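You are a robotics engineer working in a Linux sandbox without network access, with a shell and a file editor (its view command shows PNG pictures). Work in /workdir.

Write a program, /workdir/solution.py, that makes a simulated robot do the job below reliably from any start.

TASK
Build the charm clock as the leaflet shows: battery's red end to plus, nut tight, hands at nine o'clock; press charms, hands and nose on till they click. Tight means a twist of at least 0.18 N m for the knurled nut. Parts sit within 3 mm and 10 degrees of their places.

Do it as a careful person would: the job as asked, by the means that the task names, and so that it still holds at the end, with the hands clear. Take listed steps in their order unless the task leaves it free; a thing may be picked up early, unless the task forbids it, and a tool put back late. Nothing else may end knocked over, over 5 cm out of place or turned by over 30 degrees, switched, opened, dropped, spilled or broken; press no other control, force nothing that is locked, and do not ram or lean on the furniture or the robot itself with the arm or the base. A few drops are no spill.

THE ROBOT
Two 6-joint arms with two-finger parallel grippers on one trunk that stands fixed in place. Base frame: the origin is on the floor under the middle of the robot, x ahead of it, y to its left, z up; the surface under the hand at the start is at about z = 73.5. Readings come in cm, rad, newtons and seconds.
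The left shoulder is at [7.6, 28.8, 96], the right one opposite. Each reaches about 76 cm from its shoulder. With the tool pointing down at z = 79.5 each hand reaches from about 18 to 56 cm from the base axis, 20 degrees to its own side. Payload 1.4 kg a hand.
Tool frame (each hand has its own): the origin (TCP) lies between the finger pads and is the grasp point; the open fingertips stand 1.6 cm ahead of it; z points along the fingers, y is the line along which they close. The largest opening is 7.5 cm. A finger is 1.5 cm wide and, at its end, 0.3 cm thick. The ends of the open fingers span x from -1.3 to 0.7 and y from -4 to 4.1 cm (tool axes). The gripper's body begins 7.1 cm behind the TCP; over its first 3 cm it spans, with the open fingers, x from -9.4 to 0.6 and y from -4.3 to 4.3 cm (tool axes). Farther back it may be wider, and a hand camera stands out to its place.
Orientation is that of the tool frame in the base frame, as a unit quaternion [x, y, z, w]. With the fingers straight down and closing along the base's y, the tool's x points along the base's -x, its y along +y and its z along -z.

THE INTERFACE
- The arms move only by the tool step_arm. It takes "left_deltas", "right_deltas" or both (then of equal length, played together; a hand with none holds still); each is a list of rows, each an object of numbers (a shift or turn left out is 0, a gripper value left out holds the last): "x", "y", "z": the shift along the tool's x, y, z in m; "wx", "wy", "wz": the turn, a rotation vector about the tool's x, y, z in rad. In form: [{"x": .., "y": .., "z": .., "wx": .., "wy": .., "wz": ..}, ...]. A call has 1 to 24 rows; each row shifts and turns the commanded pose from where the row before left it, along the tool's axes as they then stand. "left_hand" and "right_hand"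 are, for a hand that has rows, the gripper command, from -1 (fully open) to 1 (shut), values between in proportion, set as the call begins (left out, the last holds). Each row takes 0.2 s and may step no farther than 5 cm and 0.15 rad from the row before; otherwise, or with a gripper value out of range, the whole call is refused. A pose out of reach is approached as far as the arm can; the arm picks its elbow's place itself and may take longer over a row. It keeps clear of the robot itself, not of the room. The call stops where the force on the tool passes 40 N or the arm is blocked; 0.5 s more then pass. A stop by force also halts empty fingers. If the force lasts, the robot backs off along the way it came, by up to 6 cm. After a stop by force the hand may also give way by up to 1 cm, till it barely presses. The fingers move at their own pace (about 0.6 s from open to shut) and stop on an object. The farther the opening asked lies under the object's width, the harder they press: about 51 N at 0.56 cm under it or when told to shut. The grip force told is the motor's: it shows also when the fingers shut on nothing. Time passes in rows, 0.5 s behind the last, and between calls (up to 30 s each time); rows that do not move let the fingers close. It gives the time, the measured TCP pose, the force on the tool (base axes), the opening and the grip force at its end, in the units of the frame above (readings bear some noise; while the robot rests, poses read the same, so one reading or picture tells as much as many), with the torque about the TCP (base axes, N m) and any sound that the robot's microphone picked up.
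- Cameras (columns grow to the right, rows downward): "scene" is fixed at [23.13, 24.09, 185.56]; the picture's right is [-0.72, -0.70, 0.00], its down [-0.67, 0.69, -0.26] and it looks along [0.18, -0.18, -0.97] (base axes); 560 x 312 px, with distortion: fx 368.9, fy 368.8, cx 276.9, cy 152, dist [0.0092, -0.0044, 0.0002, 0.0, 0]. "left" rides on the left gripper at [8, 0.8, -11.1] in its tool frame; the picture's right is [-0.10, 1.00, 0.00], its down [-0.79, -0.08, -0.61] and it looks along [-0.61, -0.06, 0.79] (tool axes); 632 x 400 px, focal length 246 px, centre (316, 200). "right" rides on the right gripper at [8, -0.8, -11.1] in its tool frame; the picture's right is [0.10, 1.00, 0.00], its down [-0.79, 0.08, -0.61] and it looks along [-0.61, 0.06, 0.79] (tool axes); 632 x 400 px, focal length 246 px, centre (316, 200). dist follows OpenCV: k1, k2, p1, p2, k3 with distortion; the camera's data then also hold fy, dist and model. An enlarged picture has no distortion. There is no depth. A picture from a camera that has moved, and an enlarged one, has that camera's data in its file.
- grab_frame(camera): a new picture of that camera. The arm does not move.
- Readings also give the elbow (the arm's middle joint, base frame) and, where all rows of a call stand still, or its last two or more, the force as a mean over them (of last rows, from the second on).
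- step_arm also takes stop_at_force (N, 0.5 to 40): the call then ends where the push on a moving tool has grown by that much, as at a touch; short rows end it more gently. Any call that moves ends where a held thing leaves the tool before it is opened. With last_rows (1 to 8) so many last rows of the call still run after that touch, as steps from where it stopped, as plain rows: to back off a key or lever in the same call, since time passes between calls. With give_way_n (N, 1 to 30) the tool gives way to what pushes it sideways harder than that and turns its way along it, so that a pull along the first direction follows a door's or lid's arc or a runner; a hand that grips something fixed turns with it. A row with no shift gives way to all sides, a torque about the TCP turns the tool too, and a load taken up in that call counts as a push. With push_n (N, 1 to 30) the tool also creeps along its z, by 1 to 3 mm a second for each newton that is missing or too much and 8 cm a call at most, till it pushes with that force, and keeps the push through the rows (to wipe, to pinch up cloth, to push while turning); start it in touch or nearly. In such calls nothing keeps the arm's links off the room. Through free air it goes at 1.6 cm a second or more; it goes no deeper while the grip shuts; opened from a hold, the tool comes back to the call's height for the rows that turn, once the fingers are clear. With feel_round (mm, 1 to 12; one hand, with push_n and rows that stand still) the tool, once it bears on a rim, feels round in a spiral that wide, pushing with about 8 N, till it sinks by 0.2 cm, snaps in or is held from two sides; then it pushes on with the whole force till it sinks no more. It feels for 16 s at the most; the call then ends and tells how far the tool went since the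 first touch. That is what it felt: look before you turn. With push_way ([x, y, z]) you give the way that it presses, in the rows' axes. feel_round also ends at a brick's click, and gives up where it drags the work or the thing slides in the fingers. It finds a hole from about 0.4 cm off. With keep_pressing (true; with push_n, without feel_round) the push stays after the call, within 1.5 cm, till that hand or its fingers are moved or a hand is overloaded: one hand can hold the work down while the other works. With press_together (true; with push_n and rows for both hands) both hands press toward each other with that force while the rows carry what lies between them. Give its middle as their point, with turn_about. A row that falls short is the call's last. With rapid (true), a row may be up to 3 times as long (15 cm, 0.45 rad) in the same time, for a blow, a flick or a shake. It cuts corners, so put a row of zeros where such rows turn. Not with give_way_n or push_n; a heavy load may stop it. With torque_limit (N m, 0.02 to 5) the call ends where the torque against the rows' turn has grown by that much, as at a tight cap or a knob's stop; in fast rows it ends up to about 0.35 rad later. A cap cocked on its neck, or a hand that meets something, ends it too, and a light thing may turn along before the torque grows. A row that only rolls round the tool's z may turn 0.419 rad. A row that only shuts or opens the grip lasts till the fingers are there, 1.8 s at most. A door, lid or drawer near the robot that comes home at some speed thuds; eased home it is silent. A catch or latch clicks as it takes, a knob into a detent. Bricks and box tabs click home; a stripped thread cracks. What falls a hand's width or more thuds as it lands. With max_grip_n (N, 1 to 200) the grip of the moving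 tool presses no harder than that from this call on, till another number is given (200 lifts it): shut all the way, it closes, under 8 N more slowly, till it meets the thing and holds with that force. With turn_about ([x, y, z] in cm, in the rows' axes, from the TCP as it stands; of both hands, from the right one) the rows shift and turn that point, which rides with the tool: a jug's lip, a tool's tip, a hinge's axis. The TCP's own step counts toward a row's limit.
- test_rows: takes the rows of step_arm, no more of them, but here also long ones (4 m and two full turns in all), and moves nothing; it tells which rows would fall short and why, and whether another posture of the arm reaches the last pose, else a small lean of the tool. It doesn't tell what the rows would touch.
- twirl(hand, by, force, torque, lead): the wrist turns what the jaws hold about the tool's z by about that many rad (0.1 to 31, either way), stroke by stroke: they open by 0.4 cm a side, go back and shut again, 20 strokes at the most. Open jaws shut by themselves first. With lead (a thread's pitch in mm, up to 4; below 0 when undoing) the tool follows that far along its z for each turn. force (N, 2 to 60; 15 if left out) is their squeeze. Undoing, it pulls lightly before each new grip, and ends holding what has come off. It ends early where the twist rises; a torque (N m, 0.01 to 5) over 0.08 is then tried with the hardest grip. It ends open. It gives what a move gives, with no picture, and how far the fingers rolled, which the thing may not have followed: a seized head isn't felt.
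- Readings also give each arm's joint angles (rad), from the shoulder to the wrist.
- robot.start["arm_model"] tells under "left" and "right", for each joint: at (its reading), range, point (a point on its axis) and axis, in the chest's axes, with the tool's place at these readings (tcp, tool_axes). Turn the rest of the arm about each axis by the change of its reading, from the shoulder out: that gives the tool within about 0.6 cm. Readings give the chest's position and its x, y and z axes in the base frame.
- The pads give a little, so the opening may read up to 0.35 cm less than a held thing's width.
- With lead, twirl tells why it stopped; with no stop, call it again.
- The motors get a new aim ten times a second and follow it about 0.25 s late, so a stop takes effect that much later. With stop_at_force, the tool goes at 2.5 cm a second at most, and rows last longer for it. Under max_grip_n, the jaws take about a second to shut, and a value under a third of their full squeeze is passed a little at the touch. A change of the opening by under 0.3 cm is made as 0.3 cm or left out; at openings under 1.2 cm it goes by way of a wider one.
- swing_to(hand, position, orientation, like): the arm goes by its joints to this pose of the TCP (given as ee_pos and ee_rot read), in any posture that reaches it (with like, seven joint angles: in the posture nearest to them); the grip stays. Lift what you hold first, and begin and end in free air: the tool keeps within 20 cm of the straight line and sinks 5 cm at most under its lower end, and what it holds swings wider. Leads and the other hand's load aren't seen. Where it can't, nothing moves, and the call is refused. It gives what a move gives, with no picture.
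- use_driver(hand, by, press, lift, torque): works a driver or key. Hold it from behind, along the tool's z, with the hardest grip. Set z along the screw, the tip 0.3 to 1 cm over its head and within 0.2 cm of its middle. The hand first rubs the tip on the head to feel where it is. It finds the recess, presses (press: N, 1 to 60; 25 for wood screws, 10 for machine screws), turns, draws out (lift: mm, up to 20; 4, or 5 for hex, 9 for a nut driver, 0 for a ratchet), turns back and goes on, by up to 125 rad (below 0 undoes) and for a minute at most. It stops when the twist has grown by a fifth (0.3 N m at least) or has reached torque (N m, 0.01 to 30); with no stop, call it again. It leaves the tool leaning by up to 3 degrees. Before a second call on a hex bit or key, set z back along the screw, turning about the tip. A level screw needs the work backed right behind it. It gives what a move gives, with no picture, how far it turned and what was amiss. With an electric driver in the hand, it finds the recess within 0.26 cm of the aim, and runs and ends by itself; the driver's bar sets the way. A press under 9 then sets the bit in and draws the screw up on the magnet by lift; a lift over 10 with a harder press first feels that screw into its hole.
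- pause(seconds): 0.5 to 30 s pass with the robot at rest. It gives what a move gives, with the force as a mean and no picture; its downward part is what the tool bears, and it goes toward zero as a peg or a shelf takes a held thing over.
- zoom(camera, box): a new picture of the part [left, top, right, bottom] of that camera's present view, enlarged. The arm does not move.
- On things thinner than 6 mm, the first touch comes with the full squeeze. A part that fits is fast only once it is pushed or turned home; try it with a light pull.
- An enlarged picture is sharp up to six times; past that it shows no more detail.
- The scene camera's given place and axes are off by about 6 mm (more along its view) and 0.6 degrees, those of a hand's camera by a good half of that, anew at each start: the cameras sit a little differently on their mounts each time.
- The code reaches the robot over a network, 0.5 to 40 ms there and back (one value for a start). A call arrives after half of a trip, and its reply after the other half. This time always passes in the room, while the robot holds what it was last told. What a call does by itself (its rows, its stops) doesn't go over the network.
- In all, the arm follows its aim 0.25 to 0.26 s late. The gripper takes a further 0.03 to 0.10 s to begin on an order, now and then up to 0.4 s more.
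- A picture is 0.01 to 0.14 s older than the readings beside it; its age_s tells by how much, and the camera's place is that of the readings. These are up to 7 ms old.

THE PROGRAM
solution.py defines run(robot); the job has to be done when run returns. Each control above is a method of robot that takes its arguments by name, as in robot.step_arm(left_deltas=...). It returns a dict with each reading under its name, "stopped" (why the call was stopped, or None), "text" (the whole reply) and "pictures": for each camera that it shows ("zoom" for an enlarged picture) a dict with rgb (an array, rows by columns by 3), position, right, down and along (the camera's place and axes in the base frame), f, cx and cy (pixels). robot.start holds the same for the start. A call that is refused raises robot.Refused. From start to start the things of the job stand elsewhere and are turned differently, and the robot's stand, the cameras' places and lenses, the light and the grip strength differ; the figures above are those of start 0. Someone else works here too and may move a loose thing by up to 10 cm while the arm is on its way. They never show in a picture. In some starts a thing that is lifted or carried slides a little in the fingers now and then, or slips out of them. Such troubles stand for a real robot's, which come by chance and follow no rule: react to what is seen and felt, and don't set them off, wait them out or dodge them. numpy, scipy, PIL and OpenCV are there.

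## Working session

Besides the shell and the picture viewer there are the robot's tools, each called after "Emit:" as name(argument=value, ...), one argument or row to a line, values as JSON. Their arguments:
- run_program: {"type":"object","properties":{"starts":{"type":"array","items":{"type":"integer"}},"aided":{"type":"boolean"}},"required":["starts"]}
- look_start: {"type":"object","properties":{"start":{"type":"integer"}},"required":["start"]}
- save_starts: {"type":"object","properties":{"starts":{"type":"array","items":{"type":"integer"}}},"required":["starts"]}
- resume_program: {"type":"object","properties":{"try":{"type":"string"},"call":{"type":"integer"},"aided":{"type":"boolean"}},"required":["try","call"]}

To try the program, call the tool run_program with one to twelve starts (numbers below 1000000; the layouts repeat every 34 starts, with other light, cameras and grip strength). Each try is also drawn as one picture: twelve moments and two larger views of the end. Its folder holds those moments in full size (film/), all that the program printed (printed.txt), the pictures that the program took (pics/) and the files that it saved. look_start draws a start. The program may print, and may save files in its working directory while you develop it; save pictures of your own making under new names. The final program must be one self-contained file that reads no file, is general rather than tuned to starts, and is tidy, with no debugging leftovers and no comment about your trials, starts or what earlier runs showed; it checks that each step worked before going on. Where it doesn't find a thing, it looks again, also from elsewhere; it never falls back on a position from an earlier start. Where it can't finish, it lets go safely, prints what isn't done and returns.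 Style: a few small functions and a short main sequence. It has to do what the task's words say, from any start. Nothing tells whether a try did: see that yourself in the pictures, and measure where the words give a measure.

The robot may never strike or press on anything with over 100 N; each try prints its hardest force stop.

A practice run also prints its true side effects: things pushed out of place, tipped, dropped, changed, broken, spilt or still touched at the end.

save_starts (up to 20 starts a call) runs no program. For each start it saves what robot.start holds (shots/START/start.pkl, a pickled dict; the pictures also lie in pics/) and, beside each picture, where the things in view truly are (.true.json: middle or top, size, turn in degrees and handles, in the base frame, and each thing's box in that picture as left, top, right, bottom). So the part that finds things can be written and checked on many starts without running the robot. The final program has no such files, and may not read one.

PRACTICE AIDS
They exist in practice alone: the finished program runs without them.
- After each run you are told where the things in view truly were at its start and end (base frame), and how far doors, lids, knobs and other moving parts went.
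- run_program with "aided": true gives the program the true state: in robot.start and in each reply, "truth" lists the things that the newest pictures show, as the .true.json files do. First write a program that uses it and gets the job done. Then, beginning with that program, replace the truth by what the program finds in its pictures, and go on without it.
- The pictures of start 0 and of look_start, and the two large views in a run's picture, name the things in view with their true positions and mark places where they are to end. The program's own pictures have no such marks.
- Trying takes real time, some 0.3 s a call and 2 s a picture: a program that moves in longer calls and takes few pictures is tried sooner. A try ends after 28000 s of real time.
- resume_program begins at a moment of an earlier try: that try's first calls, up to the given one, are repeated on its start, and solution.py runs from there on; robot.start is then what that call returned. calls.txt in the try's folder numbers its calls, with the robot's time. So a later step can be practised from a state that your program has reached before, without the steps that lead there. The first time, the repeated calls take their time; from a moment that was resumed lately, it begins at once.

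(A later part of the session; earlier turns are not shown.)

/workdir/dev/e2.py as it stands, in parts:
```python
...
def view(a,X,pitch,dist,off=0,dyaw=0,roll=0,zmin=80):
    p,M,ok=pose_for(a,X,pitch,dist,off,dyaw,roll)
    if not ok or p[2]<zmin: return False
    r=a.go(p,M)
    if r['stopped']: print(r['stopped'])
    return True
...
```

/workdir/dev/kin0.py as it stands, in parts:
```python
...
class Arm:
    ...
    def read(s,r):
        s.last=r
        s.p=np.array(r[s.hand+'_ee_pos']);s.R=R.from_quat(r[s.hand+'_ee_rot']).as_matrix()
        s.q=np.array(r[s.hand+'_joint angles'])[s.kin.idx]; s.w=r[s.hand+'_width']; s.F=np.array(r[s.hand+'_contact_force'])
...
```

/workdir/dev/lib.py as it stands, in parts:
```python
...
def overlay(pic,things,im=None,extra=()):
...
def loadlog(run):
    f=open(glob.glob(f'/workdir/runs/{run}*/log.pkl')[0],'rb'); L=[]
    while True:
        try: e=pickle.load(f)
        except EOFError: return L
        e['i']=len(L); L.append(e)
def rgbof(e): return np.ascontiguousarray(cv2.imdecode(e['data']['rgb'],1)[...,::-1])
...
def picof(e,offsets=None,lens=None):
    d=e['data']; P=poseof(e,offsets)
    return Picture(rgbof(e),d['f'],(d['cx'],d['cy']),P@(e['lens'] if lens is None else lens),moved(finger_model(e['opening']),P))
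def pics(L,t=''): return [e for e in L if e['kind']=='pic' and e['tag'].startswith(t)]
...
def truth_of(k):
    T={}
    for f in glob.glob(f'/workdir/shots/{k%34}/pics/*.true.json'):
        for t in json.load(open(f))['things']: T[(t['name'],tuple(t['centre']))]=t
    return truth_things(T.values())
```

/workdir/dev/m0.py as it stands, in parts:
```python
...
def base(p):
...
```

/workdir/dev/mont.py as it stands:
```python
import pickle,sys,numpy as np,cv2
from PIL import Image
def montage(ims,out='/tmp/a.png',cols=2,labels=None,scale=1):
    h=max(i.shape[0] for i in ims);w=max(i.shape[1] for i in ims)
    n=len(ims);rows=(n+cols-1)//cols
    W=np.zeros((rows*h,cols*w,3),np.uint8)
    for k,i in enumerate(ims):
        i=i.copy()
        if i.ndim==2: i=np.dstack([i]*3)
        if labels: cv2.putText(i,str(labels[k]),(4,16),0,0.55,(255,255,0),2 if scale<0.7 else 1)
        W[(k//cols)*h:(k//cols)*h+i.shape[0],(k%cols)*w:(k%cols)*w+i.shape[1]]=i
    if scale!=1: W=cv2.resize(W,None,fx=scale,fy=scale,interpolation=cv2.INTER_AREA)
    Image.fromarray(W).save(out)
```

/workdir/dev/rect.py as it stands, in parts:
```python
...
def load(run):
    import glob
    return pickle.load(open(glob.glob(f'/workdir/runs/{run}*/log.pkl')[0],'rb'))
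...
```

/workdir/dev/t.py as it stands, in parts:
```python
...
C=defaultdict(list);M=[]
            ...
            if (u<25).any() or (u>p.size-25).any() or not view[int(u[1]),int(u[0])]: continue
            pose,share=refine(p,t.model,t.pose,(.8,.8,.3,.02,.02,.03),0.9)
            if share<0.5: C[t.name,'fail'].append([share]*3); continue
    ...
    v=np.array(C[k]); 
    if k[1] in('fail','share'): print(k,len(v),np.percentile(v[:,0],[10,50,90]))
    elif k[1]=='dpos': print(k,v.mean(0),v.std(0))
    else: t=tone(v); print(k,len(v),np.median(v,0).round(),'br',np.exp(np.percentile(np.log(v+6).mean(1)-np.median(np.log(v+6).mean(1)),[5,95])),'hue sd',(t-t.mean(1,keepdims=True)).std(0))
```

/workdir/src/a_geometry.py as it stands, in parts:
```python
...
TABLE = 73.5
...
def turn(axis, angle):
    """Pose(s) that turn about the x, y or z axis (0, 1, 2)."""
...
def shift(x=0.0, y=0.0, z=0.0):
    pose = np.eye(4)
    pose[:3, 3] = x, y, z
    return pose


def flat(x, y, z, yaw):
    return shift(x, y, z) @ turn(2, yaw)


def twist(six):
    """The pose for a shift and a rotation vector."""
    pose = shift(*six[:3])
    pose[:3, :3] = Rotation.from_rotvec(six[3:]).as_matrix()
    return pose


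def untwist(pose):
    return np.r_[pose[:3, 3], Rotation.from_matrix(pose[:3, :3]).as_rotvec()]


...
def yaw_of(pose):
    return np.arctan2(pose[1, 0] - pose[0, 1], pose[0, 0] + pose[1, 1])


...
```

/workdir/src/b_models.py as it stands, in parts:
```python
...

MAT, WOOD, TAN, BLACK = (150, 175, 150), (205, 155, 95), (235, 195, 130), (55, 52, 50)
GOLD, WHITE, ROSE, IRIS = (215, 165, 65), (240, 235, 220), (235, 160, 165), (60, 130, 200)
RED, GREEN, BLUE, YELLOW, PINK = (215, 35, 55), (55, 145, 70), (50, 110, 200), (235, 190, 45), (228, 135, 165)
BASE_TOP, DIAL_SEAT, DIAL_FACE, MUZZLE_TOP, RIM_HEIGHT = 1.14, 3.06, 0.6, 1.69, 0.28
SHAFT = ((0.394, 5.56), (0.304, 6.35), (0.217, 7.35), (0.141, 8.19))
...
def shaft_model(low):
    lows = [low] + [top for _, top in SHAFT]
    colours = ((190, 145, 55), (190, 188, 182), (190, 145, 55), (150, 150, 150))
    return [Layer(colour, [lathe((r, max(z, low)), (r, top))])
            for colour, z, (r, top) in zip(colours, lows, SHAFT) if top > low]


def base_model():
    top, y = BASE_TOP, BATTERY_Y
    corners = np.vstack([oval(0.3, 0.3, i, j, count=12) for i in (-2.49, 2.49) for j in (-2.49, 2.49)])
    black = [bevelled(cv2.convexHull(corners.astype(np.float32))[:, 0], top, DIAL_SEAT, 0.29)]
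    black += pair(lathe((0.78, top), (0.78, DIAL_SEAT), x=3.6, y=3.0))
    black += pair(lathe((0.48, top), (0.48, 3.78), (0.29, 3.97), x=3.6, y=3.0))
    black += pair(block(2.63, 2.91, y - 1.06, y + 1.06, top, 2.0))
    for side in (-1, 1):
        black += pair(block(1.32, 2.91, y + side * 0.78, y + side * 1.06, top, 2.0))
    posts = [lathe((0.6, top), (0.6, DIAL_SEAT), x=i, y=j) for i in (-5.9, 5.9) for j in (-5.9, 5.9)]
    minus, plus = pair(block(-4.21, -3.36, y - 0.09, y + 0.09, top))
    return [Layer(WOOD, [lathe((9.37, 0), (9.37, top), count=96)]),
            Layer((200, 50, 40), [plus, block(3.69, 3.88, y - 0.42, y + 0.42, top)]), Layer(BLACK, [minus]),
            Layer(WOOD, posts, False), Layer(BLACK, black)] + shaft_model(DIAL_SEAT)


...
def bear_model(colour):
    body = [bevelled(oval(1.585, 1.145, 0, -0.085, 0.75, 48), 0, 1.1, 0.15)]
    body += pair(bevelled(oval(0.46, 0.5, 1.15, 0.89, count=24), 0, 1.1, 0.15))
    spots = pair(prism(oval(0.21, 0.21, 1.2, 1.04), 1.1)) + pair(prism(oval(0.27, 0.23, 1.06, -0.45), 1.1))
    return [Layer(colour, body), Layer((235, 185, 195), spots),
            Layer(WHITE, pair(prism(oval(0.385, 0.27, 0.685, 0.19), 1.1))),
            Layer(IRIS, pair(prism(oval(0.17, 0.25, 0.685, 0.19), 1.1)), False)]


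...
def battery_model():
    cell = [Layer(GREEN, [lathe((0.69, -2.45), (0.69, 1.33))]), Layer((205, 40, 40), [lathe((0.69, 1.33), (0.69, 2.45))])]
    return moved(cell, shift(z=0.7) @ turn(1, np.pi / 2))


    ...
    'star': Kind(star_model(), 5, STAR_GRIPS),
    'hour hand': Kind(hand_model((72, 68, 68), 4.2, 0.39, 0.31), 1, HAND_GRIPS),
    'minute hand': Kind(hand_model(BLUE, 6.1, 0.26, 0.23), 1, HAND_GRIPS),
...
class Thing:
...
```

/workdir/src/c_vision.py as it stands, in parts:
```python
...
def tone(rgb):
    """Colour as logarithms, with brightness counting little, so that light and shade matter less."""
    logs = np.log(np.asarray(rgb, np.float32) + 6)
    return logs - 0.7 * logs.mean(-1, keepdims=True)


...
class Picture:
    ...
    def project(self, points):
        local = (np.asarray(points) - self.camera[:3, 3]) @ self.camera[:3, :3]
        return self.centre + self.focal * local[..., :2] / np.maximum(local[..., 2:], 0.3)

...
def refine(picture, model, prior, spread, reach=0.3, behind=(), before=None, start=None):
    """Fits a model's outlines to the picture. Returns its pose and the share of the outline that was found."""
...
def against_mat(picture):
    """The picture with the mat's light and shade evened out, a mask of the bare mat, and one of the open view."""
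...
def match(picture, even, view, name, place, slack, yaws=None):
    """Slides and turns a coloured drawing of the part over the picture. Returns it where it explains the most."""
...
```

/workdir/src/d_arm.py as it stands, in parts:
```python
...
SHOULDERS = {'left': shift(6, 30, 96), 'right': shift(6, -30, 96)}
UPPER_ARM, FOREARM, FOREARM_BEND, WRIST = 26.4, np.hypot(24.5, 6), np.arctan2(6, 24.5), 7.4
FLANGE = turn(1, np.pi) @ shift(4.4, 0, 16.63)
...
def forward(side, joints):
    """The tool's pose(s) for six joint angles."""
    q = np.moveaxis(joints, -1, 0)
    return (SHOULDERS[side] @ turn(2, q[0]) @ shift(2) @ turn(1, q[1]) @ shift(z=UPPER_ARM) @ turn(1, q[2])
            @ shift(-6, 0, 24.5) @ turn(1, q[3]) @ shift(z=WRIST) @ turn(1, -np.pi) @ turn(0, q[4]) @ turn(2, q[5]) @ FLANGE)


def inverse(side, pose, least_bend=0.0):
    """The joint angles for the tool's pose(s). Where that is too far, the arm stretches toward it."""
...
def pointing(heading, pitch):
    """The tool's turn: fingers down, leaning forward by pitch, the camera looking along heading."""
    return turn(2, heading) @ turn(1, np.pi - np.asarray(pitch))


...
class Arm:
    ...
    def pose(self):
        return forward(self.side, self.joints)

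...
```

```bash
cd /workdir; python - <<'EOF'
s=open('src/b_models.py').read()
a=s.index('MAT, WOOD'); b=s.index('BASE_TOP,')
s=s[:a]+'''MAT, WOOD, TAN, BLACK = (150, 175, 150), (206, 174, 119), (248, 220, 155), (59, 58, 54)
GOLD, WHITE, ROSE, IRIS = (192, 157, 66), (258, 260, 234), (278, 196, 198), (100, 160, 212)
RED, GREEN, BLUE, YELLOW, PINK = (215, 45, 65), (80, 152, 85), (56, 128, 207), (240, 205, 55), (229, 165, 192)
'''+s[b:]
s=s.replace("((190, 145, 55), (190, 188, 182), (190, 145, 55), (150, 150, 150))","((163, 140, 66), (150, 148, 128), (163, 140, 66), (137, 135, 110))")
s=s.replace("(200, 50, 40)","(191, 80, 62)").replace("(235, 185, 195)","(245, 215, 220)").replace("(205, 40, 40)","(175, 60, 52)").replace("(72, 68, 68)","(54, 53, 50)")
open('src/b_models.py','w').write(s)
EOF
cd dev; python - <<'EOF'
s=open('t.py').read()
s=s.replace("pose,share=refine(p,t.model,t.pose,(.8,.8,.3,.02,.02,.03),0.9)","m=match(p,even,view,t.name,t.pose[:3,3],1.8,[yaw_of(t.pose)]); C[t.name,'match'].append([m.score]*3); pose,share=refine(p,t.model,m.pose,(.3,.3,.3,.02,.02,.03),0.3)").replace("('fail','share')","('fail','share','match')")
s=s.replace("else: t=tone(v)","elif k[1]<2 and k[0] not in('base','dial'): t=tone(v)")
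open('t.py','w').write(s)
EOF
python t.py
```

```text
0 0 [147.29 170.04 147.22]
0 1 [134.27 155.85 135.03]
1 0 [151.63 172.25 145.75]
1 1 [102.4  115.85 100.45]
3 0 [139.08 156.44 127.67]
3 1 [148.25 167.76 136.71]
('base', 'dpos') [-0.11 -0.15 -0.09] [0.28 0.31 0.17]
('base', 'match') 26 [0.18 0.39 0.44]
('base', 'share') 26 [0.81 0.88 0.93]
('battery', 'dpos') [-1.05 -0.18  0.02] [0.55 1.   0.03]
('battery', 'match') 12 [0.29 0.4  0.5 ]
('battery', 'share') 12 [0.66 0.88 0.96]
('battery', 0, (80, 152, 85)) 12 [ 77. 147.  79.] br [0.93 1.08] hue sd [0.02 0.02 0.01]
('battery', 1, (175, 60, 52)) 12 [152.  56.  49.] br [0.9  1.15] hue sd [0.11 0.06 0.05]
('blue bear', 'dpos') [-1.2  -0.   -0.02] [0.45 0.33 0.04]
('blue bear', 'fail') 1 [0.12 0.12 0.12]
('blue bear', 'match') 11 [-0.19  0.32  0.34]
('blue bear', 'share') 10 [0.83 0.89 0.94]
('blue bear', 0, (56, 128, 207)) 10 [ 59. 129. 207.] br [0.98 1.37] hue sd [0.17 0.04 0.13]
('blue bear', 1, (245, 215, 220)) 10 [231. 214. 227.] br [0.95 1.02] hue sd [0.03 0.02 0.02]
('dial', 'dpos') [-1.    0.05 -0.12] [0.51 0.18 0.11]
('dial', 'match') 7 [0.23 0.41 0.44]
('dial', 'share') 7 [0.84 0.87 0.94]
('green bear', 'dpos') [-1.12 -0.24 -0.  ] [0.53 0.51 0.04]
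('green bear', 'match') 22 [0.09 0.32 0.4 ]
('green bear', 'share') 22 [0.81 0.89 0.94]
('green bear', 0, (80, 152, 85)) 22 [ 79. 157.  84.] br [0.7  1.06] hue sd [0.04 0.04 0.01]
('green bear', 1, (245, 215, 220)) 22 [238. 214. 204.] br [0.89 1.24] hue sd [0.05 0.03 0.03]
('heart', 'dpos') [-1.05 -0.1   0.01] [0.49 0.42 0.04]
('heart', 'fail') 4 [0.07 0.17 0.24]
('heart', 'match') 65 [0.16 0.56 0.63]
('heart', 'share') 61 [0.72 0.88 0.97]
('heart', 0, (229, 165, 192)) 61 [234. 169. 194.] br [0.79 1.1 ] hue sd [0.05 0.04 0.02]
('hour hand', 'dpos') [-0.81 -0.19 -0.01] [0.54 0.67 0.03]
('hour hand', 'fail') 1 [0.13 0.13 0.13]
('hour hand', 'match') 12 [0.23 0.28 0.42]
('hour hand', 'share') 11 [0.88 0.99 1.  ]
('hour hand', 0, (54, 53, 50)) 11 [59. 57. 53.] br [0.86 1.14] hue sd [0.01 0.01 0.01]
('hour hand', 1, (21, 21, 20)) 11 [17. 15. 14.] br [0.53 2.13] hue sd [0.04 0.04 0.04]
('nut', 'dpos') [-0.87 -0.12 -0.03] [0.52 0.6  0.03]
('nut', 'match') 23 [0.4  0.52 0.55]
('nut', 'share') 23 [0.91 0.98 1.  ]
('nut', 0, (192, 157, 66)) 23 [191. 156.  73.] br [0.88 1.14] hue sd [0.03 0.01 0.03]
('nut', 1, (70, 55, 25)) 23 [87. 74. 23.] br [0.76 1.46] hue sd [0.12 0.05 0.17]
('red bear', 'dpos') [-1.38 -0.03 -0.06] [0.48 0.36 0.04]
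('red bear', 'fail') 1 [0.2 0.2 0.2]
('red bear', 'match') 11 [-0.03  0.34  0.39]
('red bear', 'share') 10 [0.81 0.99 1.  ]
('red bear', 0, (215, 45, 65)) 10 [227.  53.  74.] br [0.83 1.22] hue sd [0.11 0.11 0.02]
('red bear', 1, (245, 215, 220)) 10 [283. 211. 213.] br [0.89 1.04] hue sd [0.07 0.03 0.03]
('star', 'dpos') [-1.1  -0.09 -0.01] [0.48 0.46 0.04]
('star', 'fail') 5 [0.17 0.29 0.37]
('star', 'match') 51 [0.02 0.43 0.58]
('star', 'share') 46 [0.84 0.95 1.  ]
('star', 0, (192, 157, 66)) 46 [205. 166.  66.] br [0.72 1.3 ] hue sd [0.06 0.02 0.08]
('yellow bear', 'dpos') [-0.98 -0.23  0.01] [0. 0. 0.]
('yellow bear', 'fail') 6 [0.28 0.37 0.42]
('yellow bear', 'match') 7 [-0.32 -0.32 -0.11]
('yellow bear', 'share') 1 [0.53 0.53 0.53]
('yellow bear', 0, (240, 205, 55)) 1 [262. 248. 157.] br [1. 1.] hue sd [0. 0. 0.]
('yellow bear', 1, (245, 215, 220)) 1 [265. 246. 238.] br [1. 1.] hue sd [0. 0. 0.]
```

```bash
cd /workdir/dev; cat > obs.py <<'EOF'
from lib import *
out={}
for k in (0,1,3):
    run=f'010_start{k}'; L=loadlog(run); base=Thing('base',pickle.load(open(f'../runs/{run}/base.pkl','rb'))); T=truth_of(k)+[base]
    fin={e['side']:e for e in L}; O=[]; prev={}; dirs={}
    for e in L:
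        s=e['side']
        if s in prev:
            dirs[s]=np.clip(dirs.get(s,0)+(e['reading']-prev[s])/0.004,-1,1)
        prev[s]=e['reading']
        if e['kind']!='pic' or e['tag'] not in('cal','tile'): continue
        p=picof(e,fin[s]['offsets'],fin[s]['lens']); even,mat,view=against_mat(p)
        for t in T:
            u=p.project(t.pose[:3,3])
            if (u<35).any() or (u>p.size-35).any() or not view[int(u[1]),int(u[0])]: continue
            m=match(p,even,view,t.name,t.pose[:3,3],2.2,[yaw_of(t.pose)])
            big=t.name in('base','dial')
            pose,share=refine(p,t.model,m.pose,(1,1,1,.04,.04,.04) if big else (.5,.5,.5,.02,.02,.03),0.6 if big else 0.3)
            if share>0.75: O.append(dict(side=s,reading=e['reading'],dirs=dirs[s],name=t.name,true=t.pose,seen=inv(p.camera)@pose,tag=e['tag']))
    lens={s:[e for e in L if e['side']==s][0]['lens'] for s in fin}
    out[k]=(O,lens,base.pose); print(k,len(O))
pickle.dump(out,open('obs.pkl','wb'))
EOF
python obs.py; cat > t.py <<'EOF'
from lib import *
D=pickle.load(open('obs.pkl','rb'))
def solve(k,use_small,extras):
    O,lens,bp=D[k]
    R=np.array([o['reading'] for o in O]);S=np.array([o['seen'] for o in O]);DI=np.array([o['dirs'] for o in O]);left=np.array([o['side']=='left' for o in O])
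    isb=np.array([o['name']=='base' for o in O]); cal=np.array([o['tag']=='cal' for o in O]);Tt=np.array([o['true'] for o in O])
    def pred(x):
        C=np.zeros((len(O),4,4)); ex=x[27:]
        for i,(s,m) in enumerate((('left',left),('right',~left))):
            own=x[3+12*i:15+12*i]; q=R[m]+own[:6]
            P=forward(s,q); reach=np.hypot(P[:,0,3]-6,P[:,1,3]-SHOULDERS[s][1,3])
            q=q-DI[m]*ex[:6]
            q[:,1]+=ex[6]*(reach-40)/40; q[:,2]+=ex[7]*(reach-26.4*np.sin(q[:,1])-25)/25; q[:,3]+=ex[8]*np.sin(q[:,1:4].sum(1))
            C[m]=forward(s,q)@lens[s]@twist(own[6:])
        return C
    def parts(x):
        C=pred(x); T=Tt.copy(); T[isb]=flat(x[0],x[1],TABLE,x[2])
        Sx=S.copy(); Sx[:,:3,3]*=1+x[27+9]
        E=inv(T)@C@Sx; eb=np.c_[E[isb,:3,3],Rotation.from_matrix(E[isb,:3,:3]).as_rotvec()]
        a=(inv(C)@T)[~isb,:3,3]; b=S[~isb,:3,3]
        es=(a/norm(a,axis=1)[:,None]-b/norm(b,axis=1)[:,None])*norm(a,axis=1)[:,None]
        return eb,es,norm(b,axis=1)/norm(a,axis=1)
    sp=np.r_[np.tile([0.01,0.02,0.03,0.07,0.05,0.03,.25,.25,.25,.006,.006,.006],2),np.where(extras,0.02,1e-6)]
    def res(x):
        eb,es,_=parts(x)
        return np.r_[(eb/[.12,.12,.08,.005,.005,.005]).ravel(),es.ravel()/0.15*use_small,x[3:]/sp]
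    x=least_squares(res,np.r_[bp[:2,3],yaw_of(bp),np.zeros(34)],loss='soft_l1',f_scale=2,x_scale=np.r_[1,1,.01,sp]).x
    eb,es,ratio=parts(x)
    print(k,use_small,'base',x[:2],'rms',eb[:,:3].std(0)*10,np.degrees(eb[:,3:].std(0)),'small',np.sqrt((es**2).sum(1).mean()).round(2),'L',np.degrees(x[3:9]),'R',np.degrees(x[15:21]),'ex',1000*x[27:][np.array(extras)>0])
for k in D:
    for us,ex in ((0,[0]*10),(1,[0]*10),(1,[1]*6+[0]*4),(1,[1]*9+[0]),(1,[1]*10),(0,[1]*6+[0]*4)): solve(k,us,ex)
EOF
python t.py
```

```text
0 122
1 100
3 121
0 0 base [44.1  -0.17] rms [0.9  1.5  0.86] [0.14 0.15 0.16] small 1.73 L [-0.13  0.53  0.1   3.82  0.79 -0.34] R [-1.29  0.21  0.07  5.14  1.4   0.01] ex []
0 1 base [45.54  0.12] rms [2.8  2.67 1.75] [0.42 0.47 0.24] small 0.53 L [ 1.17  1.85 -2.74  4.58  0.61 -0.76] R [-1.89  2.17 -2.67  5.03  1.04  1.17] ex []
0 1 base [45.6   0.05] rms [2.75 2.32 1.52] [0.4  0.31 0.26] small 0.41 L [ 0.99  2.45 -3.87  5.36  0.94 -0.69] R [-2.33  2.79 -3.68  5.73  1.39  1.42] ex [ 5.    1.99 -2.94  1.15  3.21  3.11]
0 1 base [45.66  0.05] rms [2.39 1.72 0.92] [0.5  0.38 0.24] small 0.35 L [ 0.98  2.85 -5.57  6.51  0.99 -0.71] R [-2.27  2.65 -5.22  7.11  1.4   1.33] ex [  3.88   0.42  -4.04  -0.35   4.6    3.29 -13.93  25.84  22.72]
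0 1 base [45.67  0.07] rms [2.12 1.77 0.84] [0.5  0.39 0.24] small 0.35 L [ 0.99  2.89 -5.61  6.53  1.02 -0.73] R [-2.26  2.64 -5.23  7.1   1.4   1.33] ex [  3.93   0.48  -4.23  -0.63   4.58   3.25 -14.23  25.41  24.32   5.74]
0 0 base [44.28 -0.18] rms [1.06 0.72 0.5 ] [0.12 0.14 0.08] small 1.52 L [-0.07  0.91 -0.54  4.08  0.91 -0.24] R [-1.51  0.58 -0.47  5.29  1.41  0.36] ex [ 2.52  1.13 -1.45  0.12  0.3   0.43]
1 0 base [50.43 10.58] rms [2.11 1.07 0.68] [0.22 0.3  0.17] small 0.63 L [ 0.51  0.01  0.52  0.78  0.27 -2.5 ] R [-0.99  2.58 -1.6   1.77  2.12 -3.28] ex []
1 1 base [50.75 10.12] rms [2.51 1.22 0.88] [0.25 0.37 0.32] small 0.28 L [ 0.17  0.8  -1.14  1.42  0.12 -2.37] R [-1.14  1.98 -0.02  0.66  1.76 -3.65] ex []
1 1 base [50.82 10.08] rms [1.24 0.98 0.61] [0.23 0.28 0.21] small 0.16 L [ 0.23  1.04 -1.76  1.97  0.12 -2.59] R [-1.39  2.39 -2.1   2.57  1.92 -3.46] ex [ 3.45  0.55 -2.25  0.16  2.61  0.98]
1 1 base [50.81 10.07] rms [1.2  0.9  0.61] [0.19 0.28 0.23] small 0.16 L [ 0.19  0.85 -1.83  2.04  0.13 -2.56] R [-1.37  1.41 -1.05  2.02  1.9  -3.5 ] ex [ 3.34  0.52 -2.38 -0.84  2.67  1.23  9.16  3.84  7.42]
1 1 base [50.82 10.08] rms [1.04 0.9  0.64] [0.19 0.28 0.23] small 0.16 L [ 0.2   0.88 -1.85  2.05  0.16 -2.58] R [-1.35  1.41 -1.23  2.19  1.86 -3.52] ex [ 3.38  0.6  -2.54 -1.11  2.56  1.17  9.83  2.97  9.33  4.05]
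1 0 base [50.53 10.44] rms [1.15 0.72 0.52] [0.19 0.26 0.11] small 0.47 L [ 0.42  0.32 -0.18  1.23  0.27 -2.67] R [-1.1   2.24 -1.62  2.14  2.06 -3.37] ex [ 3.25  0.71 -0.93  0.84  2.    1.13]
3 0 base [45.33 10.05] rms [1.   1.08 1.28] [0.19 0.2  0.19] small 0.63 L [ 0.58 -0.27  1.31 -0.06 -0.76  1.27] R [-0.81  0.42  0.62  1.02  1.35  1.19] ex []
3 1 base [45.72 10.05] rms [1.65 1.37 0.97] [0.26 0.26 0.28] small 0.32 L [ 0.64  0.31  0.58 -0.09 -0.67  1.31] R [-1.14  1.86 -1.11  1.31  1.43  1.21] ex []
3 1 base [45.82 10.07] rms [1.3  0.94 0.58] [0.27 0.21 0.14] small 0.21 L [ 0.79  0.89 -0.66  0.73 -0.74  1.03] R [-1.21  2.25 -2.09  2.    1.58  1.44] ex [ 4.39  0.65 -1.89  0.86  2.45  0.97]
3 1 base [45.78 10.04] rms [1.16 0.85 0.67] [0.24 0.2  0.16] small 0.19 L [ 0.73  0.51 -0.78  1.06 -0.71  1.17] R [-1.2   1.12 -1.13  1.6   1.55  1.46] ex [ 3.91  0.03 -2.92 -0.51  2.93  1.46 12.56 -0.98 16.45]
3 1 base [45.8  10.06] rms [0.89 0.88 0.66] [0.24 0.19 0.16] small 0.19 L [ 0.74  0.51 -0.78  1.07 -0.68  1.14] R [-1.18  1.1  -1.12  1.59  1.54  1.45] ex [ 3.9   0.11 -3.08 -0.65  2.9   1.3  12.84 -1.7  17.12  5.47]
3 0 base [45.56 10.06] rms [0.93 0.55 0.93] [0.13 0.19 0.11] small 0.44 L [ 0.69  0.24  0.33  0.43 -0.73  1.21] R [-0.94  1.11 -0.32  1.24  1.38  1.44] ex [ 2.44  0.53 -0.55  1.82  0.   -0.67]
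```

```bash
cd /workdir/dev; cat > t.py <<'EOF'
from lib import *
D=pickle.load(open('obs.pkl','rb'))
groups=dict(play=range(0,6),sag=range(6,9),scale=[9],shift=range(10,16),link=range(16,22),tilt=range(22,26),foc=[26,27])
def fk(side,q,dl):
    q=q.T
    return (SHOULDERS[side] @ turn(2, q[0]) @ shift(2) @ turn(1, q[1]) @ shift(z=UPPER_ARM+dl[0]) @ turn(1, q[2])
            @ shift(-6, 0, 24.5+dl[1]) @ turn(1, q[3]) @ shift(z=WRIST+dl[2]) @ turn(1, -np.pi) @ turn(0, q[4]) @ turn(2, q[5]) @ FLANGE)
def solve(k,use_small,names):
    O,lens,bp=D[k]; extras=np.zeros(28)
    for n in names: extras[list(groups[n])]=0.02 if n not in('shift','link') else 1
    R=np.array([o['reading'] for o in O]);S=np.array([o['seen'] for o in O]);DI=np.array([o['dirs'] for o in O]);left=np.array([o['side']=='left' for o in O])
    isb=np.array([o['name']=='base' for o in O]); cal=np.array([o['tag']=='cal' for o in O]);Tt=np.array([o['true'] for o in O])
    def pred(x):
        C=np.zeros((len(O),4,4)); ex=x[27:]
        for i,(s,m) in enumerate((('left',left),('right',~left))):
            own=x[3+12*i:15+12*i]; q=R[m]+own[:6]
            P=forward(s,q); reach=np.hypot(P[:,0,3]-6,P[:,1,3]-SHOULDERS[s][1,3])
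            q=q-DI[m]*ex[:6]
            q[:,1]+=ex[6]*(reach-40)/40; q[:,2]+=ex[7]*(reach-26.4*np.sin(q[:,1])-25)/25; q[:,3]+=ex[8]*np.sin(q[:,1:4].sum(1))
            C[m]=SHOULDERS[s]@twist(np.r_[ex[10+3*i:13+3*i],ex[22+2*i:24+2*i],0])@inv(SHOULDERS[s])@fk(s,q,ex[16+3*i:19+3*i])@lens[s]@twist(own[6:])
        return C
    def parts(x):
        C=pred(x); T=Tt.copy(); T[isb]=flat(x[0],x[1],TABLE,x[2])
        Sx=S.copy(); Sx[:,:3,3]*=1+x[27+9]; Sx[:,2,3]*=1+np.where(left,x[27+26],x[27+27])
        E=inv(T)@C@Sx; eb=np.c_[E[isb,:3,3],Rotation.from_matrix(E[isb,:3,:3]).as_rotvec()]
        a=(inv(C)@T)[~isb,:3,3]; b=Sx[~isb,:3,3]
        es=(a/norm(a,axis=1)[:,None]-b/norm(b,axis=1)[:,None])*norm(a,axis=1)[:,None]
        return eb,es,norm(b,axis=1)/norm(a,axis=1)
    sp=np.r_[np.tile([0.01,0.02,0.03,0.07,0.05,0.03,.25,.25,.25,.006,.006,.006],2),np.where(extras,extras,1e-6)]
    def res(x):
        eb,es,_=parts(x)
        return np.r_[(eb/[.12,.12,.08,.005,.005,.005]).ravel(),es.ravel()/0.15*use_small,x[3:]/sp]
    x=least_squares(res,np.r_[bp[:2,3],yaw_of(bp),np.zeros(52)],loss='soft_l1',f_scale=2,x_scale=np.r_[1,1,.01,sp]).x
    eb,es,ratio=parts(x)
    print(k,use_small,names,'base',x[:2],'rms',eb[:,:3].std(0)*10,np.degrees(eb[:,3:].std(0)),'small',np.sqrt((es**2).sum(1).mean()).round(2),'\n    L',np.degrees(x[3:9]),'R',np.degrees(x[15:21]),*[x[27:][list(groups[n])]*(10 if n in('shift','link') else 1000) for n in names])
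for k in D:
    for us,ex in ((1,['play','shift']),(1,['play','link']),(1,['play','tilt']),(1,['play','foc']),(1,list(groups))): solve(k,us,ex)
EOF
python t.py
```

```text
0 1 ['play', 'shift'] base [45.83  0.02] rms [0.97 0.71 0.69] [0.19 0.14 0.1 ] small 0.14 
    L [-0.04  0.88 -0.49  4.25  0.8   0.14] R [-0.67  0.14 -1.    6.5   1.44 -0.02] [2.95 0.91 0.3  1.38 1.1  0.36] [17.    1.29 -0.85 22.46 -1.76 -8.66]
0 1 ['play', 'link'] base [45.68  0.06] rms [2.2  1.03 1.15] [0.43 0.2  0.19] small 0.32 
    L [ 1.05  2.93 -2.72  4.07  0.92 -0.84] R [-2.25  2.45 -2.59  5.29  1.5   1.38] [ 3.52  1.17 -1.7   0.24  5.52  2.44] [ -1.15   4.79 -18.31  -2.26   7.83 -19.87]
0 1 ['play', 'tilt'] base [45.69 -0.  ] rms [1.51 1.26 1.87] [0.31 0.47 0.22] small 0.23 
    L [ 0.82  5.54 -3.05  4.13  1.1  -0.5 ] R [-2.17  6.29 -3.17  4.78  1.16  1.43] [ 4.9   2.34 -2.81 -0.04  3.26  1.98] [-25.48 -40.17  30.52 -45.64]
0 1 ['play', 'foc'] base [45.61  0.05] rms [2.71 2.31 1.4 ] [0.41 0.31 0.25] small 0.41 
    L [ 1.    2.45 -3.92  5.41  0.92 -0.72] R [-2.33  2.74 -3.75  5.83  1.4   1.42] [ 4.93  1.96 -2.94  1.17  3.29  3.05] [ 6.21 10.88]
0 1 ['play', 'sag', 'scale', 'shift', 'link', 'tilt', 'foc'] base [45.79 -0.03] rms [0.45 0.35 0.29] [0.08 0.09 0.08] small 0.06 
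    L [-0.11  0.85 -0.31  4.27  0.7   0.28] R [-0.64  0.55 -0.43  5.68  1.2   0.02] [ 2.81  1.05 -0.93  0.41  1.05  0.86] [ 16.47 -12.94  10.61] [-1.05] [19.96 -2.52 -4.64 23.33 -1.11 -6.81] [-3.74 -2.71  0.57 -2.6  -1.69 -1.35] [  1.28 -12.34   8.67  -4.2 ] [-5.76 -1.53]
1 1 ['play', 'shift'] base [50.85 10.03] rms [0.76 0.53 0.64] [0.31 0.28 0.1 ] small 0.1 
    L [ 0.18  0.36 -0.35  1.37  0.18 -2.5 ] R [-0.55  1.19 -1.63  3.48  2.16 -4.05] [ 2.94  0.85 -0.62  0.31  1.51  0.29] [ 4.16 -1.86 -0.36 10.61 -5.95 -5.89]
1 1 ['play', 'link'] base [50.82 10.06] rms [1.12 0.8  0.57] [0.18 0.28 0.19] small 0.16 
    L [ 0.17  1.42 -1.37  1.27  0.16 -2.6 ] R [-1.41  2.68 -2.2   2.19  1.95 -3.45] [ 3.19  0.72 -1.84 -0.46  3.05  1.  ] [-0.44  0.81 -7.86  1.   -3.31 -0.11]
1 1 ['play', 'tilt'] base [50.81 10.04] rms [0.97 0.65 0.61] [0.1 0.2 0.2] small 0.12 
    L [ 0.09  2.65 -1.18  1.24  0.08 -2.47] R [-1.38  1.75 -0.64  1.69  2.55 -3.58] [ 3.16  0.31 -0.77  0.44  2.16  0.82] [ -5.72 -26.12 -12.82 -13.35]
1 1 ['play', 'foc'] base [50.81 10.07] rms [1.23 0.94 0.49] [0.22 0.27 0.23] small 0.17 
    L [ 0.23  1.05 -1.79  2.    0.12 -2.61] R [-1.36  2.34 -1.61  2.11  1.88 -3.55] [ 3.38  0.57 -2.21  0.16  2.6   0.97] [  4.3 -14. ]
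1 1 ['play', 'sag', 'scale', 'shift', 'link', 'tilt', 'foc'] base [50.81  9.99] rms [0.38 0.18 0.3 ] [0.08 0.15 0.11] small 0.06 
    L [-0.05  0.74 -0.09  1.46  0.06 -2.26] R [-0.39  0.92  0.15  2.19  2.35 -4.28] [ 2.71  0.42 -0.15  0.32  0.79  0.24] [15.84 -4.25  2.26] [1.7] [ 5.54 -1.3  -5.53  8.99 -7.81 -3.53] [-0.24 -0.27 -0.52 -1.7   1.4   2.01] [ -0.9  -17.39   0.99 -19.92] [  1.05 -10.22]
3 1 ['play', 'shift'] base [45.87 10.03] rms [0.71 0.4  0.73] [0.37 0.18 0.12] small 0.11 
    L [ 0.54 -0.03  0.17  0.89 -0.77  1.31] R [-0.41  0.79  1.46  0.29  1.53  0.86] [ 3.5  -0.23 -1.29 -0.34  1.65  0.05] [ 4.73  0.23 -5.16 10.88 -0.76  4.35]
3 1 ['play', 'link'] base [45.79 10.04] rms [1.11 0.81 0.57] [0.25 0.2  0.13] small 0.19 
    L [ 0.76  0.78 -0.32  0.51 -0.75  1.1 ] R [-1.21  1.75 -0.01  0.34  1.59  1.52] [ 3.86  0.11 -1.86  0.02  3.14  1.26] [ -1.22   1.41  -3.84  -0.53   2.29 -12.43]
3 1 ['play', 'tilt'] base [45.81 10.03] rms [0.64 0.59 0.5 ] [0.12 0.18 0.15] small 0.11 
    L [ 0.73  1.54 -0.12  0.26 -0.77  1.14] R [-0.97  2.52 -1.    1.46  1.99  1.18] [ 3.64  0.71 -0.51  1.09  2.48  0.83] [ -3.79 -13.16  -2.95 -26.  ]
3 1 ['play', 'foc'] base [45.82 10.07] rms [1.31 0.96 0.57] [0.27 0.2  0.14] small 0.21 
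    L [ 0.79  0.89 -0.64  0.71 -0.74  1.03] R [-1.2   2.25 -2.05  1.95  1.56  1.41] [ 4.4   0.64 -1.9   0.81  2.43  0.92] [-1.41 -5.74]
3 1 ['play', 'sag', 'scale', 'shift', 'link', 'tilt', 'foc'] base [45.83 10.  ] rms [0.35 0.28 0.18] [0.09 0.1  0.12] small 0.06 
    L [ 0.27 -0.48  0.61  0.87 -0.85  1.63] R [-0.28  0.57 -0.09  2.    1.88  0.65] [ 2.66  0.03 -0.72  0.17  1.22  0.22] [11.61 -4.45 13.13] [0.53] [ 7.36  0.88 -4.1   8.63 -2.2  -2.93] [ 0.18 -1.51  3.63 -1.03 -0.6   4.34] [  2.22  -2.79  -3.48 -19.77] [-4.3  -9.74]
```

```bash
cd /workdir/dev; cat > t.py <<'EOF'
from lib import *
D=pickle.load(open('obs.pkl','rb'))
def model(side,q,dirs,own,sh):
    # own: offsets6 lens6 shift3 sag3 tilt2 ; sh: play6
    q=q+own[:6]-dirs*sh
    a=q[:,1]; s=a+q[:,2]; t=s+q[:,3]
    hand=np.sin(t); fore=np.sin(s-FOREARM_BEND)
    q=q+np.c_[0*a,own[15]*(np.sin(a)+0.7*fore+0.25*hand-1.2),own[16]*(fore+0.35*hand-1),own[17]*hand,0*a,0*a]
    return SHOULDERS[side]@twist(np.r_[own[12:15],own[18:20],0])@inv(SHOULDERS[side])@forward(side,q)
def solve(k,use_small,mean,sp,play):
    O,lens,bp=D[k]
    if not use_small: O=[o for o in O if o['name']=='base' and o['tag']=='cal']+[o for o in O if o['name']!='base']
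    R=np.array([o['reading'] for o in O]);S=np.array([o['seen'] for o in O]);DI=np.array([o['dirs'] for o in O]);left=np.array([o['side']=='left' for o in O])
    isb=np.array([o['name']=='base' for o in O]);Tt=np.array([o['true'] for o in O])
    def parts(x):
        C=np.zeros((len(O),4,4))
        for i,(s,m) in enumerate((('left',left),('right',~left))):
            own=x[3+20*i:23+20*i]; C[m]=model(s,R[m],DI[m],own,play)@lens[s]@twist(own[6:12])
        T=Tt.copy(); T[isb]=flat(x[0],x[1],TABLE,x[2])
        E=inv(T)@C@S; eb=np.c_[E[isb,:3,3],Rotation.from_matrix(E[isb,:3,:3]).as_rotvec()]
        a=(inv(C)@T)[~isb,:3,3]; b=S[~isb,:3,3]
        es=(a/norm(a,axis=1)[:,None]-b/norm(b,axis=1)[:,None])*norm(a,axis=1)[:,None]
        return eb,es
    sp=np.tile(sp,2); mean=np.tile(mean,2)
    def res(x):
        eb,es=parts(x)
        return np.r_[(eb/[.06,.06,.05,.003,.003,.003]).ravel(),es.ravel()/0.08*use_small,(x[3:]-mean)/sp]
    x=least_squares(res,np.r_[bp[:2,3],yaw_of(bp),mean],loss='soft_l1',f_scale=2,x_scale=np.r_[1,1,.01,sp]).x
    eb,es=parts(x)
    print(k,use_small,'base',x[:2],'rms',eb[:,:3].std(0)*10,np.degrees(eb[:,3:].std(0)),'small',np.sqrt((es**2).sum(1).mean()).round(2),*[(x[15+20*i:18+20*i]*10,x[18+20*i:23+20*i]*1000) for i in (0,1)])
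    return x
def compare(k,x,y):
    for i,s in enumerate(('left','right')):
        sg=1-2*i; out=[]
        for X,Y,h,p in ((25,20,0,0),(30,0,-0.9,0),(45,40,0.2,0),(45,15,-.3,0),(45,15,1.0,0),(55,15,-.3,.4),(68,15,-.25,.75),(55,0,-.5,.6)):
            P=shift(X,Y*sg,75)@pointing(h*sg,p); q=inverse(s,P)[None]
            A,B=[model(s,q,0*q,v[3+20*i:23+20*i],0)[0]@D[k][1][s]@twist(v[9+20*i:15+20*i])@inv(D[k][1][s]) for v in (x,y)]
            out.append([10*(A[2,3]-B[2,3]),np.degrees(norm(A[2,:3]-B[2,:3]))])
        print('   ',s,'dz mm',np.array(out)[:,0].round(1),'tilt',np.array(out)[:,1].round(1))
play=np.array([2.7,0,0,0,1,0.5])/1000
b=[0.01,0.02,0.02,0.07,0.04,0.04,.25,.25,.25,.006,.006,.006,1,1,.6]
for k in D:
    solve(k,1,np.zeros(20),np.r_[b,.03,.03,.03,1e-6,1e-6],play)
    x=solve(k,1,np.zeros(20),np.r_[b,.03,.03,.03,.02,.02],play)
    y=solve(k,0,np.r_[np.zeros(15),.012,.0,.01,0,0],np.r_[b,1e-6,1e-6,1e-6,1e-6,1e-6],play); compare(k,x,y)
    y=solve(k,0,np.r_[np.zeros(15),.012,.0,.01,0,-.012],np.r_[b,.005,.005,.005,.008,.008],play); compare(k,x,y)
EOF
python t.py
```

```text
0 1 base [45.82  0.  ] rms [0.68 0.74 0.61] [0.25 0.18 0.08] small 0.1 (array([ 23.52,  -0.33, -15.21]), array([27.02, 22.14,  0.17,  0.  , -0.  ])) (array([ 24.85,  -0.71, -10.69]), array([18.86, 22.42,  1.61,  0.  ,  0.  ]))
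0 1 base [45.8  -0.01] rms [0.59 0.62 0.52] [0.13 0.09 0.08] small 0.08 (array([ 19.17,   0.29, -13.81]), array([ 14.23,  -4.1 ,   8.45,   3.66, -16.98])) (array([23.09, -2.41, -7.91]), array([12.53, 16.46,  1.52, 10.1 , -8.32]))
0 0 base [43.98  0.24] rms [0.47 0.61 0.77] [0.13 0.11 0.06] small 1.7 (array([-3.66, -0.38, -9.25]), array([12.,  0., 10.,  0., -0.])) (array([ 3.66,  0.38, -7.76]), array([12.,  0., 10.,  0.,  0.]))
    left dz mm [-0.  -1.3  2.4  1.4  1.6  1.8  2.4  0.5] tilt [0.2 0.5 0.5 0.2 0.2 0.3 0.6 0.2]
    right dz mm [ 1.4  1.  -2.   0.1  0.3 -0.8 -2.3 -0.4] tilt [0.4 0.2 0.7 0.3 0.3 0.3 0.3 0.2]
0 0 base [44.03  0.25] rms [0.41 0.48 0.53] [0.07 0.07 0.07] small 1.62 (array([-3.67,  0.62, -8.2 ]), array([  8.34,   0.37,   9.55,   6.46, -10.2 ])) (array([ 3.67, -0.62, -7.21]), array([ 9.3 ,  0.53, 10.08, 10.82, -1.53]))
    left dz mm [-0.6 -0.1 -0.3  0.3  0.2 -0.1 -0.8 -0.4] tilt [0.1 0.2 0.3 0.1 0.1 0.2 0.4 0.2]
    right dz mm [1.7 0.7 1.8 1.4 1.8 1.  0.1 0.2] tilt [0.6 0.1 0.3 0.1 0.2 0.2 0.3 0.2]
1 1 base [50.84 10.01] rms [0.5  0.39 0.4 ] [0.22 0.28 0.1 ] small 0.08 (array([ 7.9 , -1.14, -4.19]), array([15.68,  9.52,  6.24,  0.  , -0.  ])) (array([14.24, -5.76, -3.33]), array([ 38.26,  28.84, -25.49,  -0.  ,  -0.  ]))
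1 1 base [50.81  9.98] rms [0.4  0.21 0.36] [0.08 0.14 0.11] small 0.06 (array([ 4.56, -0.95, -4.33]), array([  6.63,  14.18,   2.89,  -1.49, -21.65])) (array([10.03, -8.28, -4.78]), array([ 11.74,  56.12, -16.94,  -0.06, -21.62]))
1 0 base [50.18 10.62] rms [0.2  0.27 0.43] [0.12 0.17 0.11] small 0.81 (array([-1.3 ,  1.08, -6.5 ]), array([12.,  0., 10.,  0., -0.])) (array([ 1.3 , -1.08, -1.92]), array([12.,  0., 10., -0., -0.]))
    left dz mm [ 2.  -1.6  0.5  0.5  1.   0.8  0.8 -0.3] tilt [0.3 0.6 0.8 0.2 0.3 0.3 0.5 0.2]
    right dz mm [2.5 1.6 4.6 4.2 5.2 3.7 3.4 2.4] tilt [1.7 0.4 1.2 0.6 0.8 0.9 0.9 0.7]
1 0 base [50.13 10.64] rms [0.2  0.18 0.23] [0.05 0.1  0.1 ] small 0.78 (array([-2.34,  2.69, -7.33]), array([  8.94,   0.72,  10.68,  -0.44, -16.85])) (array([ 2.34, -2.69, -1.94]), array([ 11.87,   0.3 ,  10.15,  -5.84, -11.85]))
    left dz mm [2.1 0.4 0.5 0.6 0.9 0.5 0.2 0.3] tilt [0.3 0.1 0.3 0.1 0.2 0.2 0.3 0.2]
    right dz mm [ 1.9  2.3  1.4  2.5  3.   1.3 -0.1  1.1] tilt [1.4 0.5 0.6 0.3 0.5 0.6 0.6 0.6]
3 1 base [45.84 10.01] rms [0.49 0.36 0.74] [0.22 0.25 0.12] small 0.09 (array([ 6.94,  1.33, -6.06]), array([ 6.24,  2.65,  5.08,  0.  , -0.  ])) (array([15.04, -0.36, -3.22]), array([ 38.72,  58.66, -35.47,  -0.  ,  -0.  ]))
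3 1 base [45.82 10.  ] rms [0.41 0.27 0.31] [0.12 0.12 0.12] small 0.07 (array([ 5.88,  1.49, -5.95]), array([ 4.94,  7.64,  4.49,  3.65, -4.47])) (array([ 8.86, -2.17, -7.34]), array([  7.04,  15.89,  -3.53,  -4.27, -20.96]))
3 0 base [45.3 10.1] rms [0.38 0.33 0.63] [0.13 0.11 0.12] small 0.65 (array([ 0.3 , -1.24, -7.14]), array([12.,  0., 10.,  0., -0.])) (array([-0.3 ,  1.24, -2.69]), array([12.,  0., 10., -0., -0.]))
    left dz mm [ 0.1 -0.7  1.4  0.5  0.6  1.2  2.5  1. ] tilt [0.  0.1 0.3 0.1 0.3 0.2 0.4 0.2]
    right dz mm [ 0.6 -0.2  4.5  3.4  3.7  4.   5.6  2.7] tilt [0.5 0.4 1.  0.3 0.5 0.8 1.1 0.7]
3 0 base [45.2  10.05] rms [0.39 0.25 0.31] [0.08 0.07 0.11] small 0.55 (array([-0.71,  1.58, -4.24]), array([ 6.71,  0.55, 12.39,  5.72, -0.35])) (array([ 0.71, -1.58, -2.64]), array([  8.1 ,   0.41,  10.93,  -8.19, -11.89]))
    left dz mm [ 0.1  0.2 -0.   0.4  0.4  0.5  0.7  0.7] tilt [0.1 0.1 0.2 0.1 0.2 0.2 0.3 0.2]
    right dz mm [-0.1  0.5  0.3  1.1  1.1  0.6  0.6  0.6] tilt [0.3 0.1 0.5 0.2 0.2 0.4 0.5 0.4]
```

```bash
cd /workdir/dev; cat > t.py <<'EOF'
from lib import *
ims=[];lf=[]
for k in (0,1,3):
    L=loadlog(f'010_start{k}')
    for e in pics(L,'fingers'):
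        p=picof(e); ims.append(overlay(p,[p.fingers[:1]])); print(k,e['side'],e['opening'],untwist(inv(L[[x['side'] for x in L].index(e['side'])]['lens'])@e['lens'])*[10,10,10,57,57,57])
    lf+=[rgbof(e)[::-1,::-1] for e in pics(L,'leaflet')]
montage(ims[:6]+lf,'/tmp/a.png',3,None,0.8)
EOF
python t.py
```

```text
0 left 7.5 [ 0.12  1.91  0.4  -0.37 -0.09 -0.05]
0 left 3.5 [ 0.12  1.91  0.4  -0.37 -0.09 -0.05]
0 right 7.5 [-3.04 -4.06 -0.02  0.17  0.01  0.15]
0 right 3.5 [-3.04 -4.06 -0.02  0.17  0.01  0.15]
1 left 7.49 [-0.86 -1.69  1.58 -0.15 -0.11  0.06]
1 left 3.51 [-0.86 -1.69  1.58 -0.15 -0.11  0.06]
1 right 7.49 [ 0.3  -1.37 -2.79  0.11 -0.13  0.01]
1 right 3.51 [ 0.3  -1.37 -2.79  0.11 -0.13  0.01]
3 left 7.5 [-2.4  -2.37 -0.75  0.38 -0.12 -0.05]
3 left 3.5 [-2.4  -2.37 -0.75  0.38 -0.12 -0.05]
3 right 7.5 [ 1.89 -4.14 -3.02  0.09  0.26  0.04]
3 right 3.5 [ 1.89 -4.14 -3.02  0.09  0.26  0.04]
```

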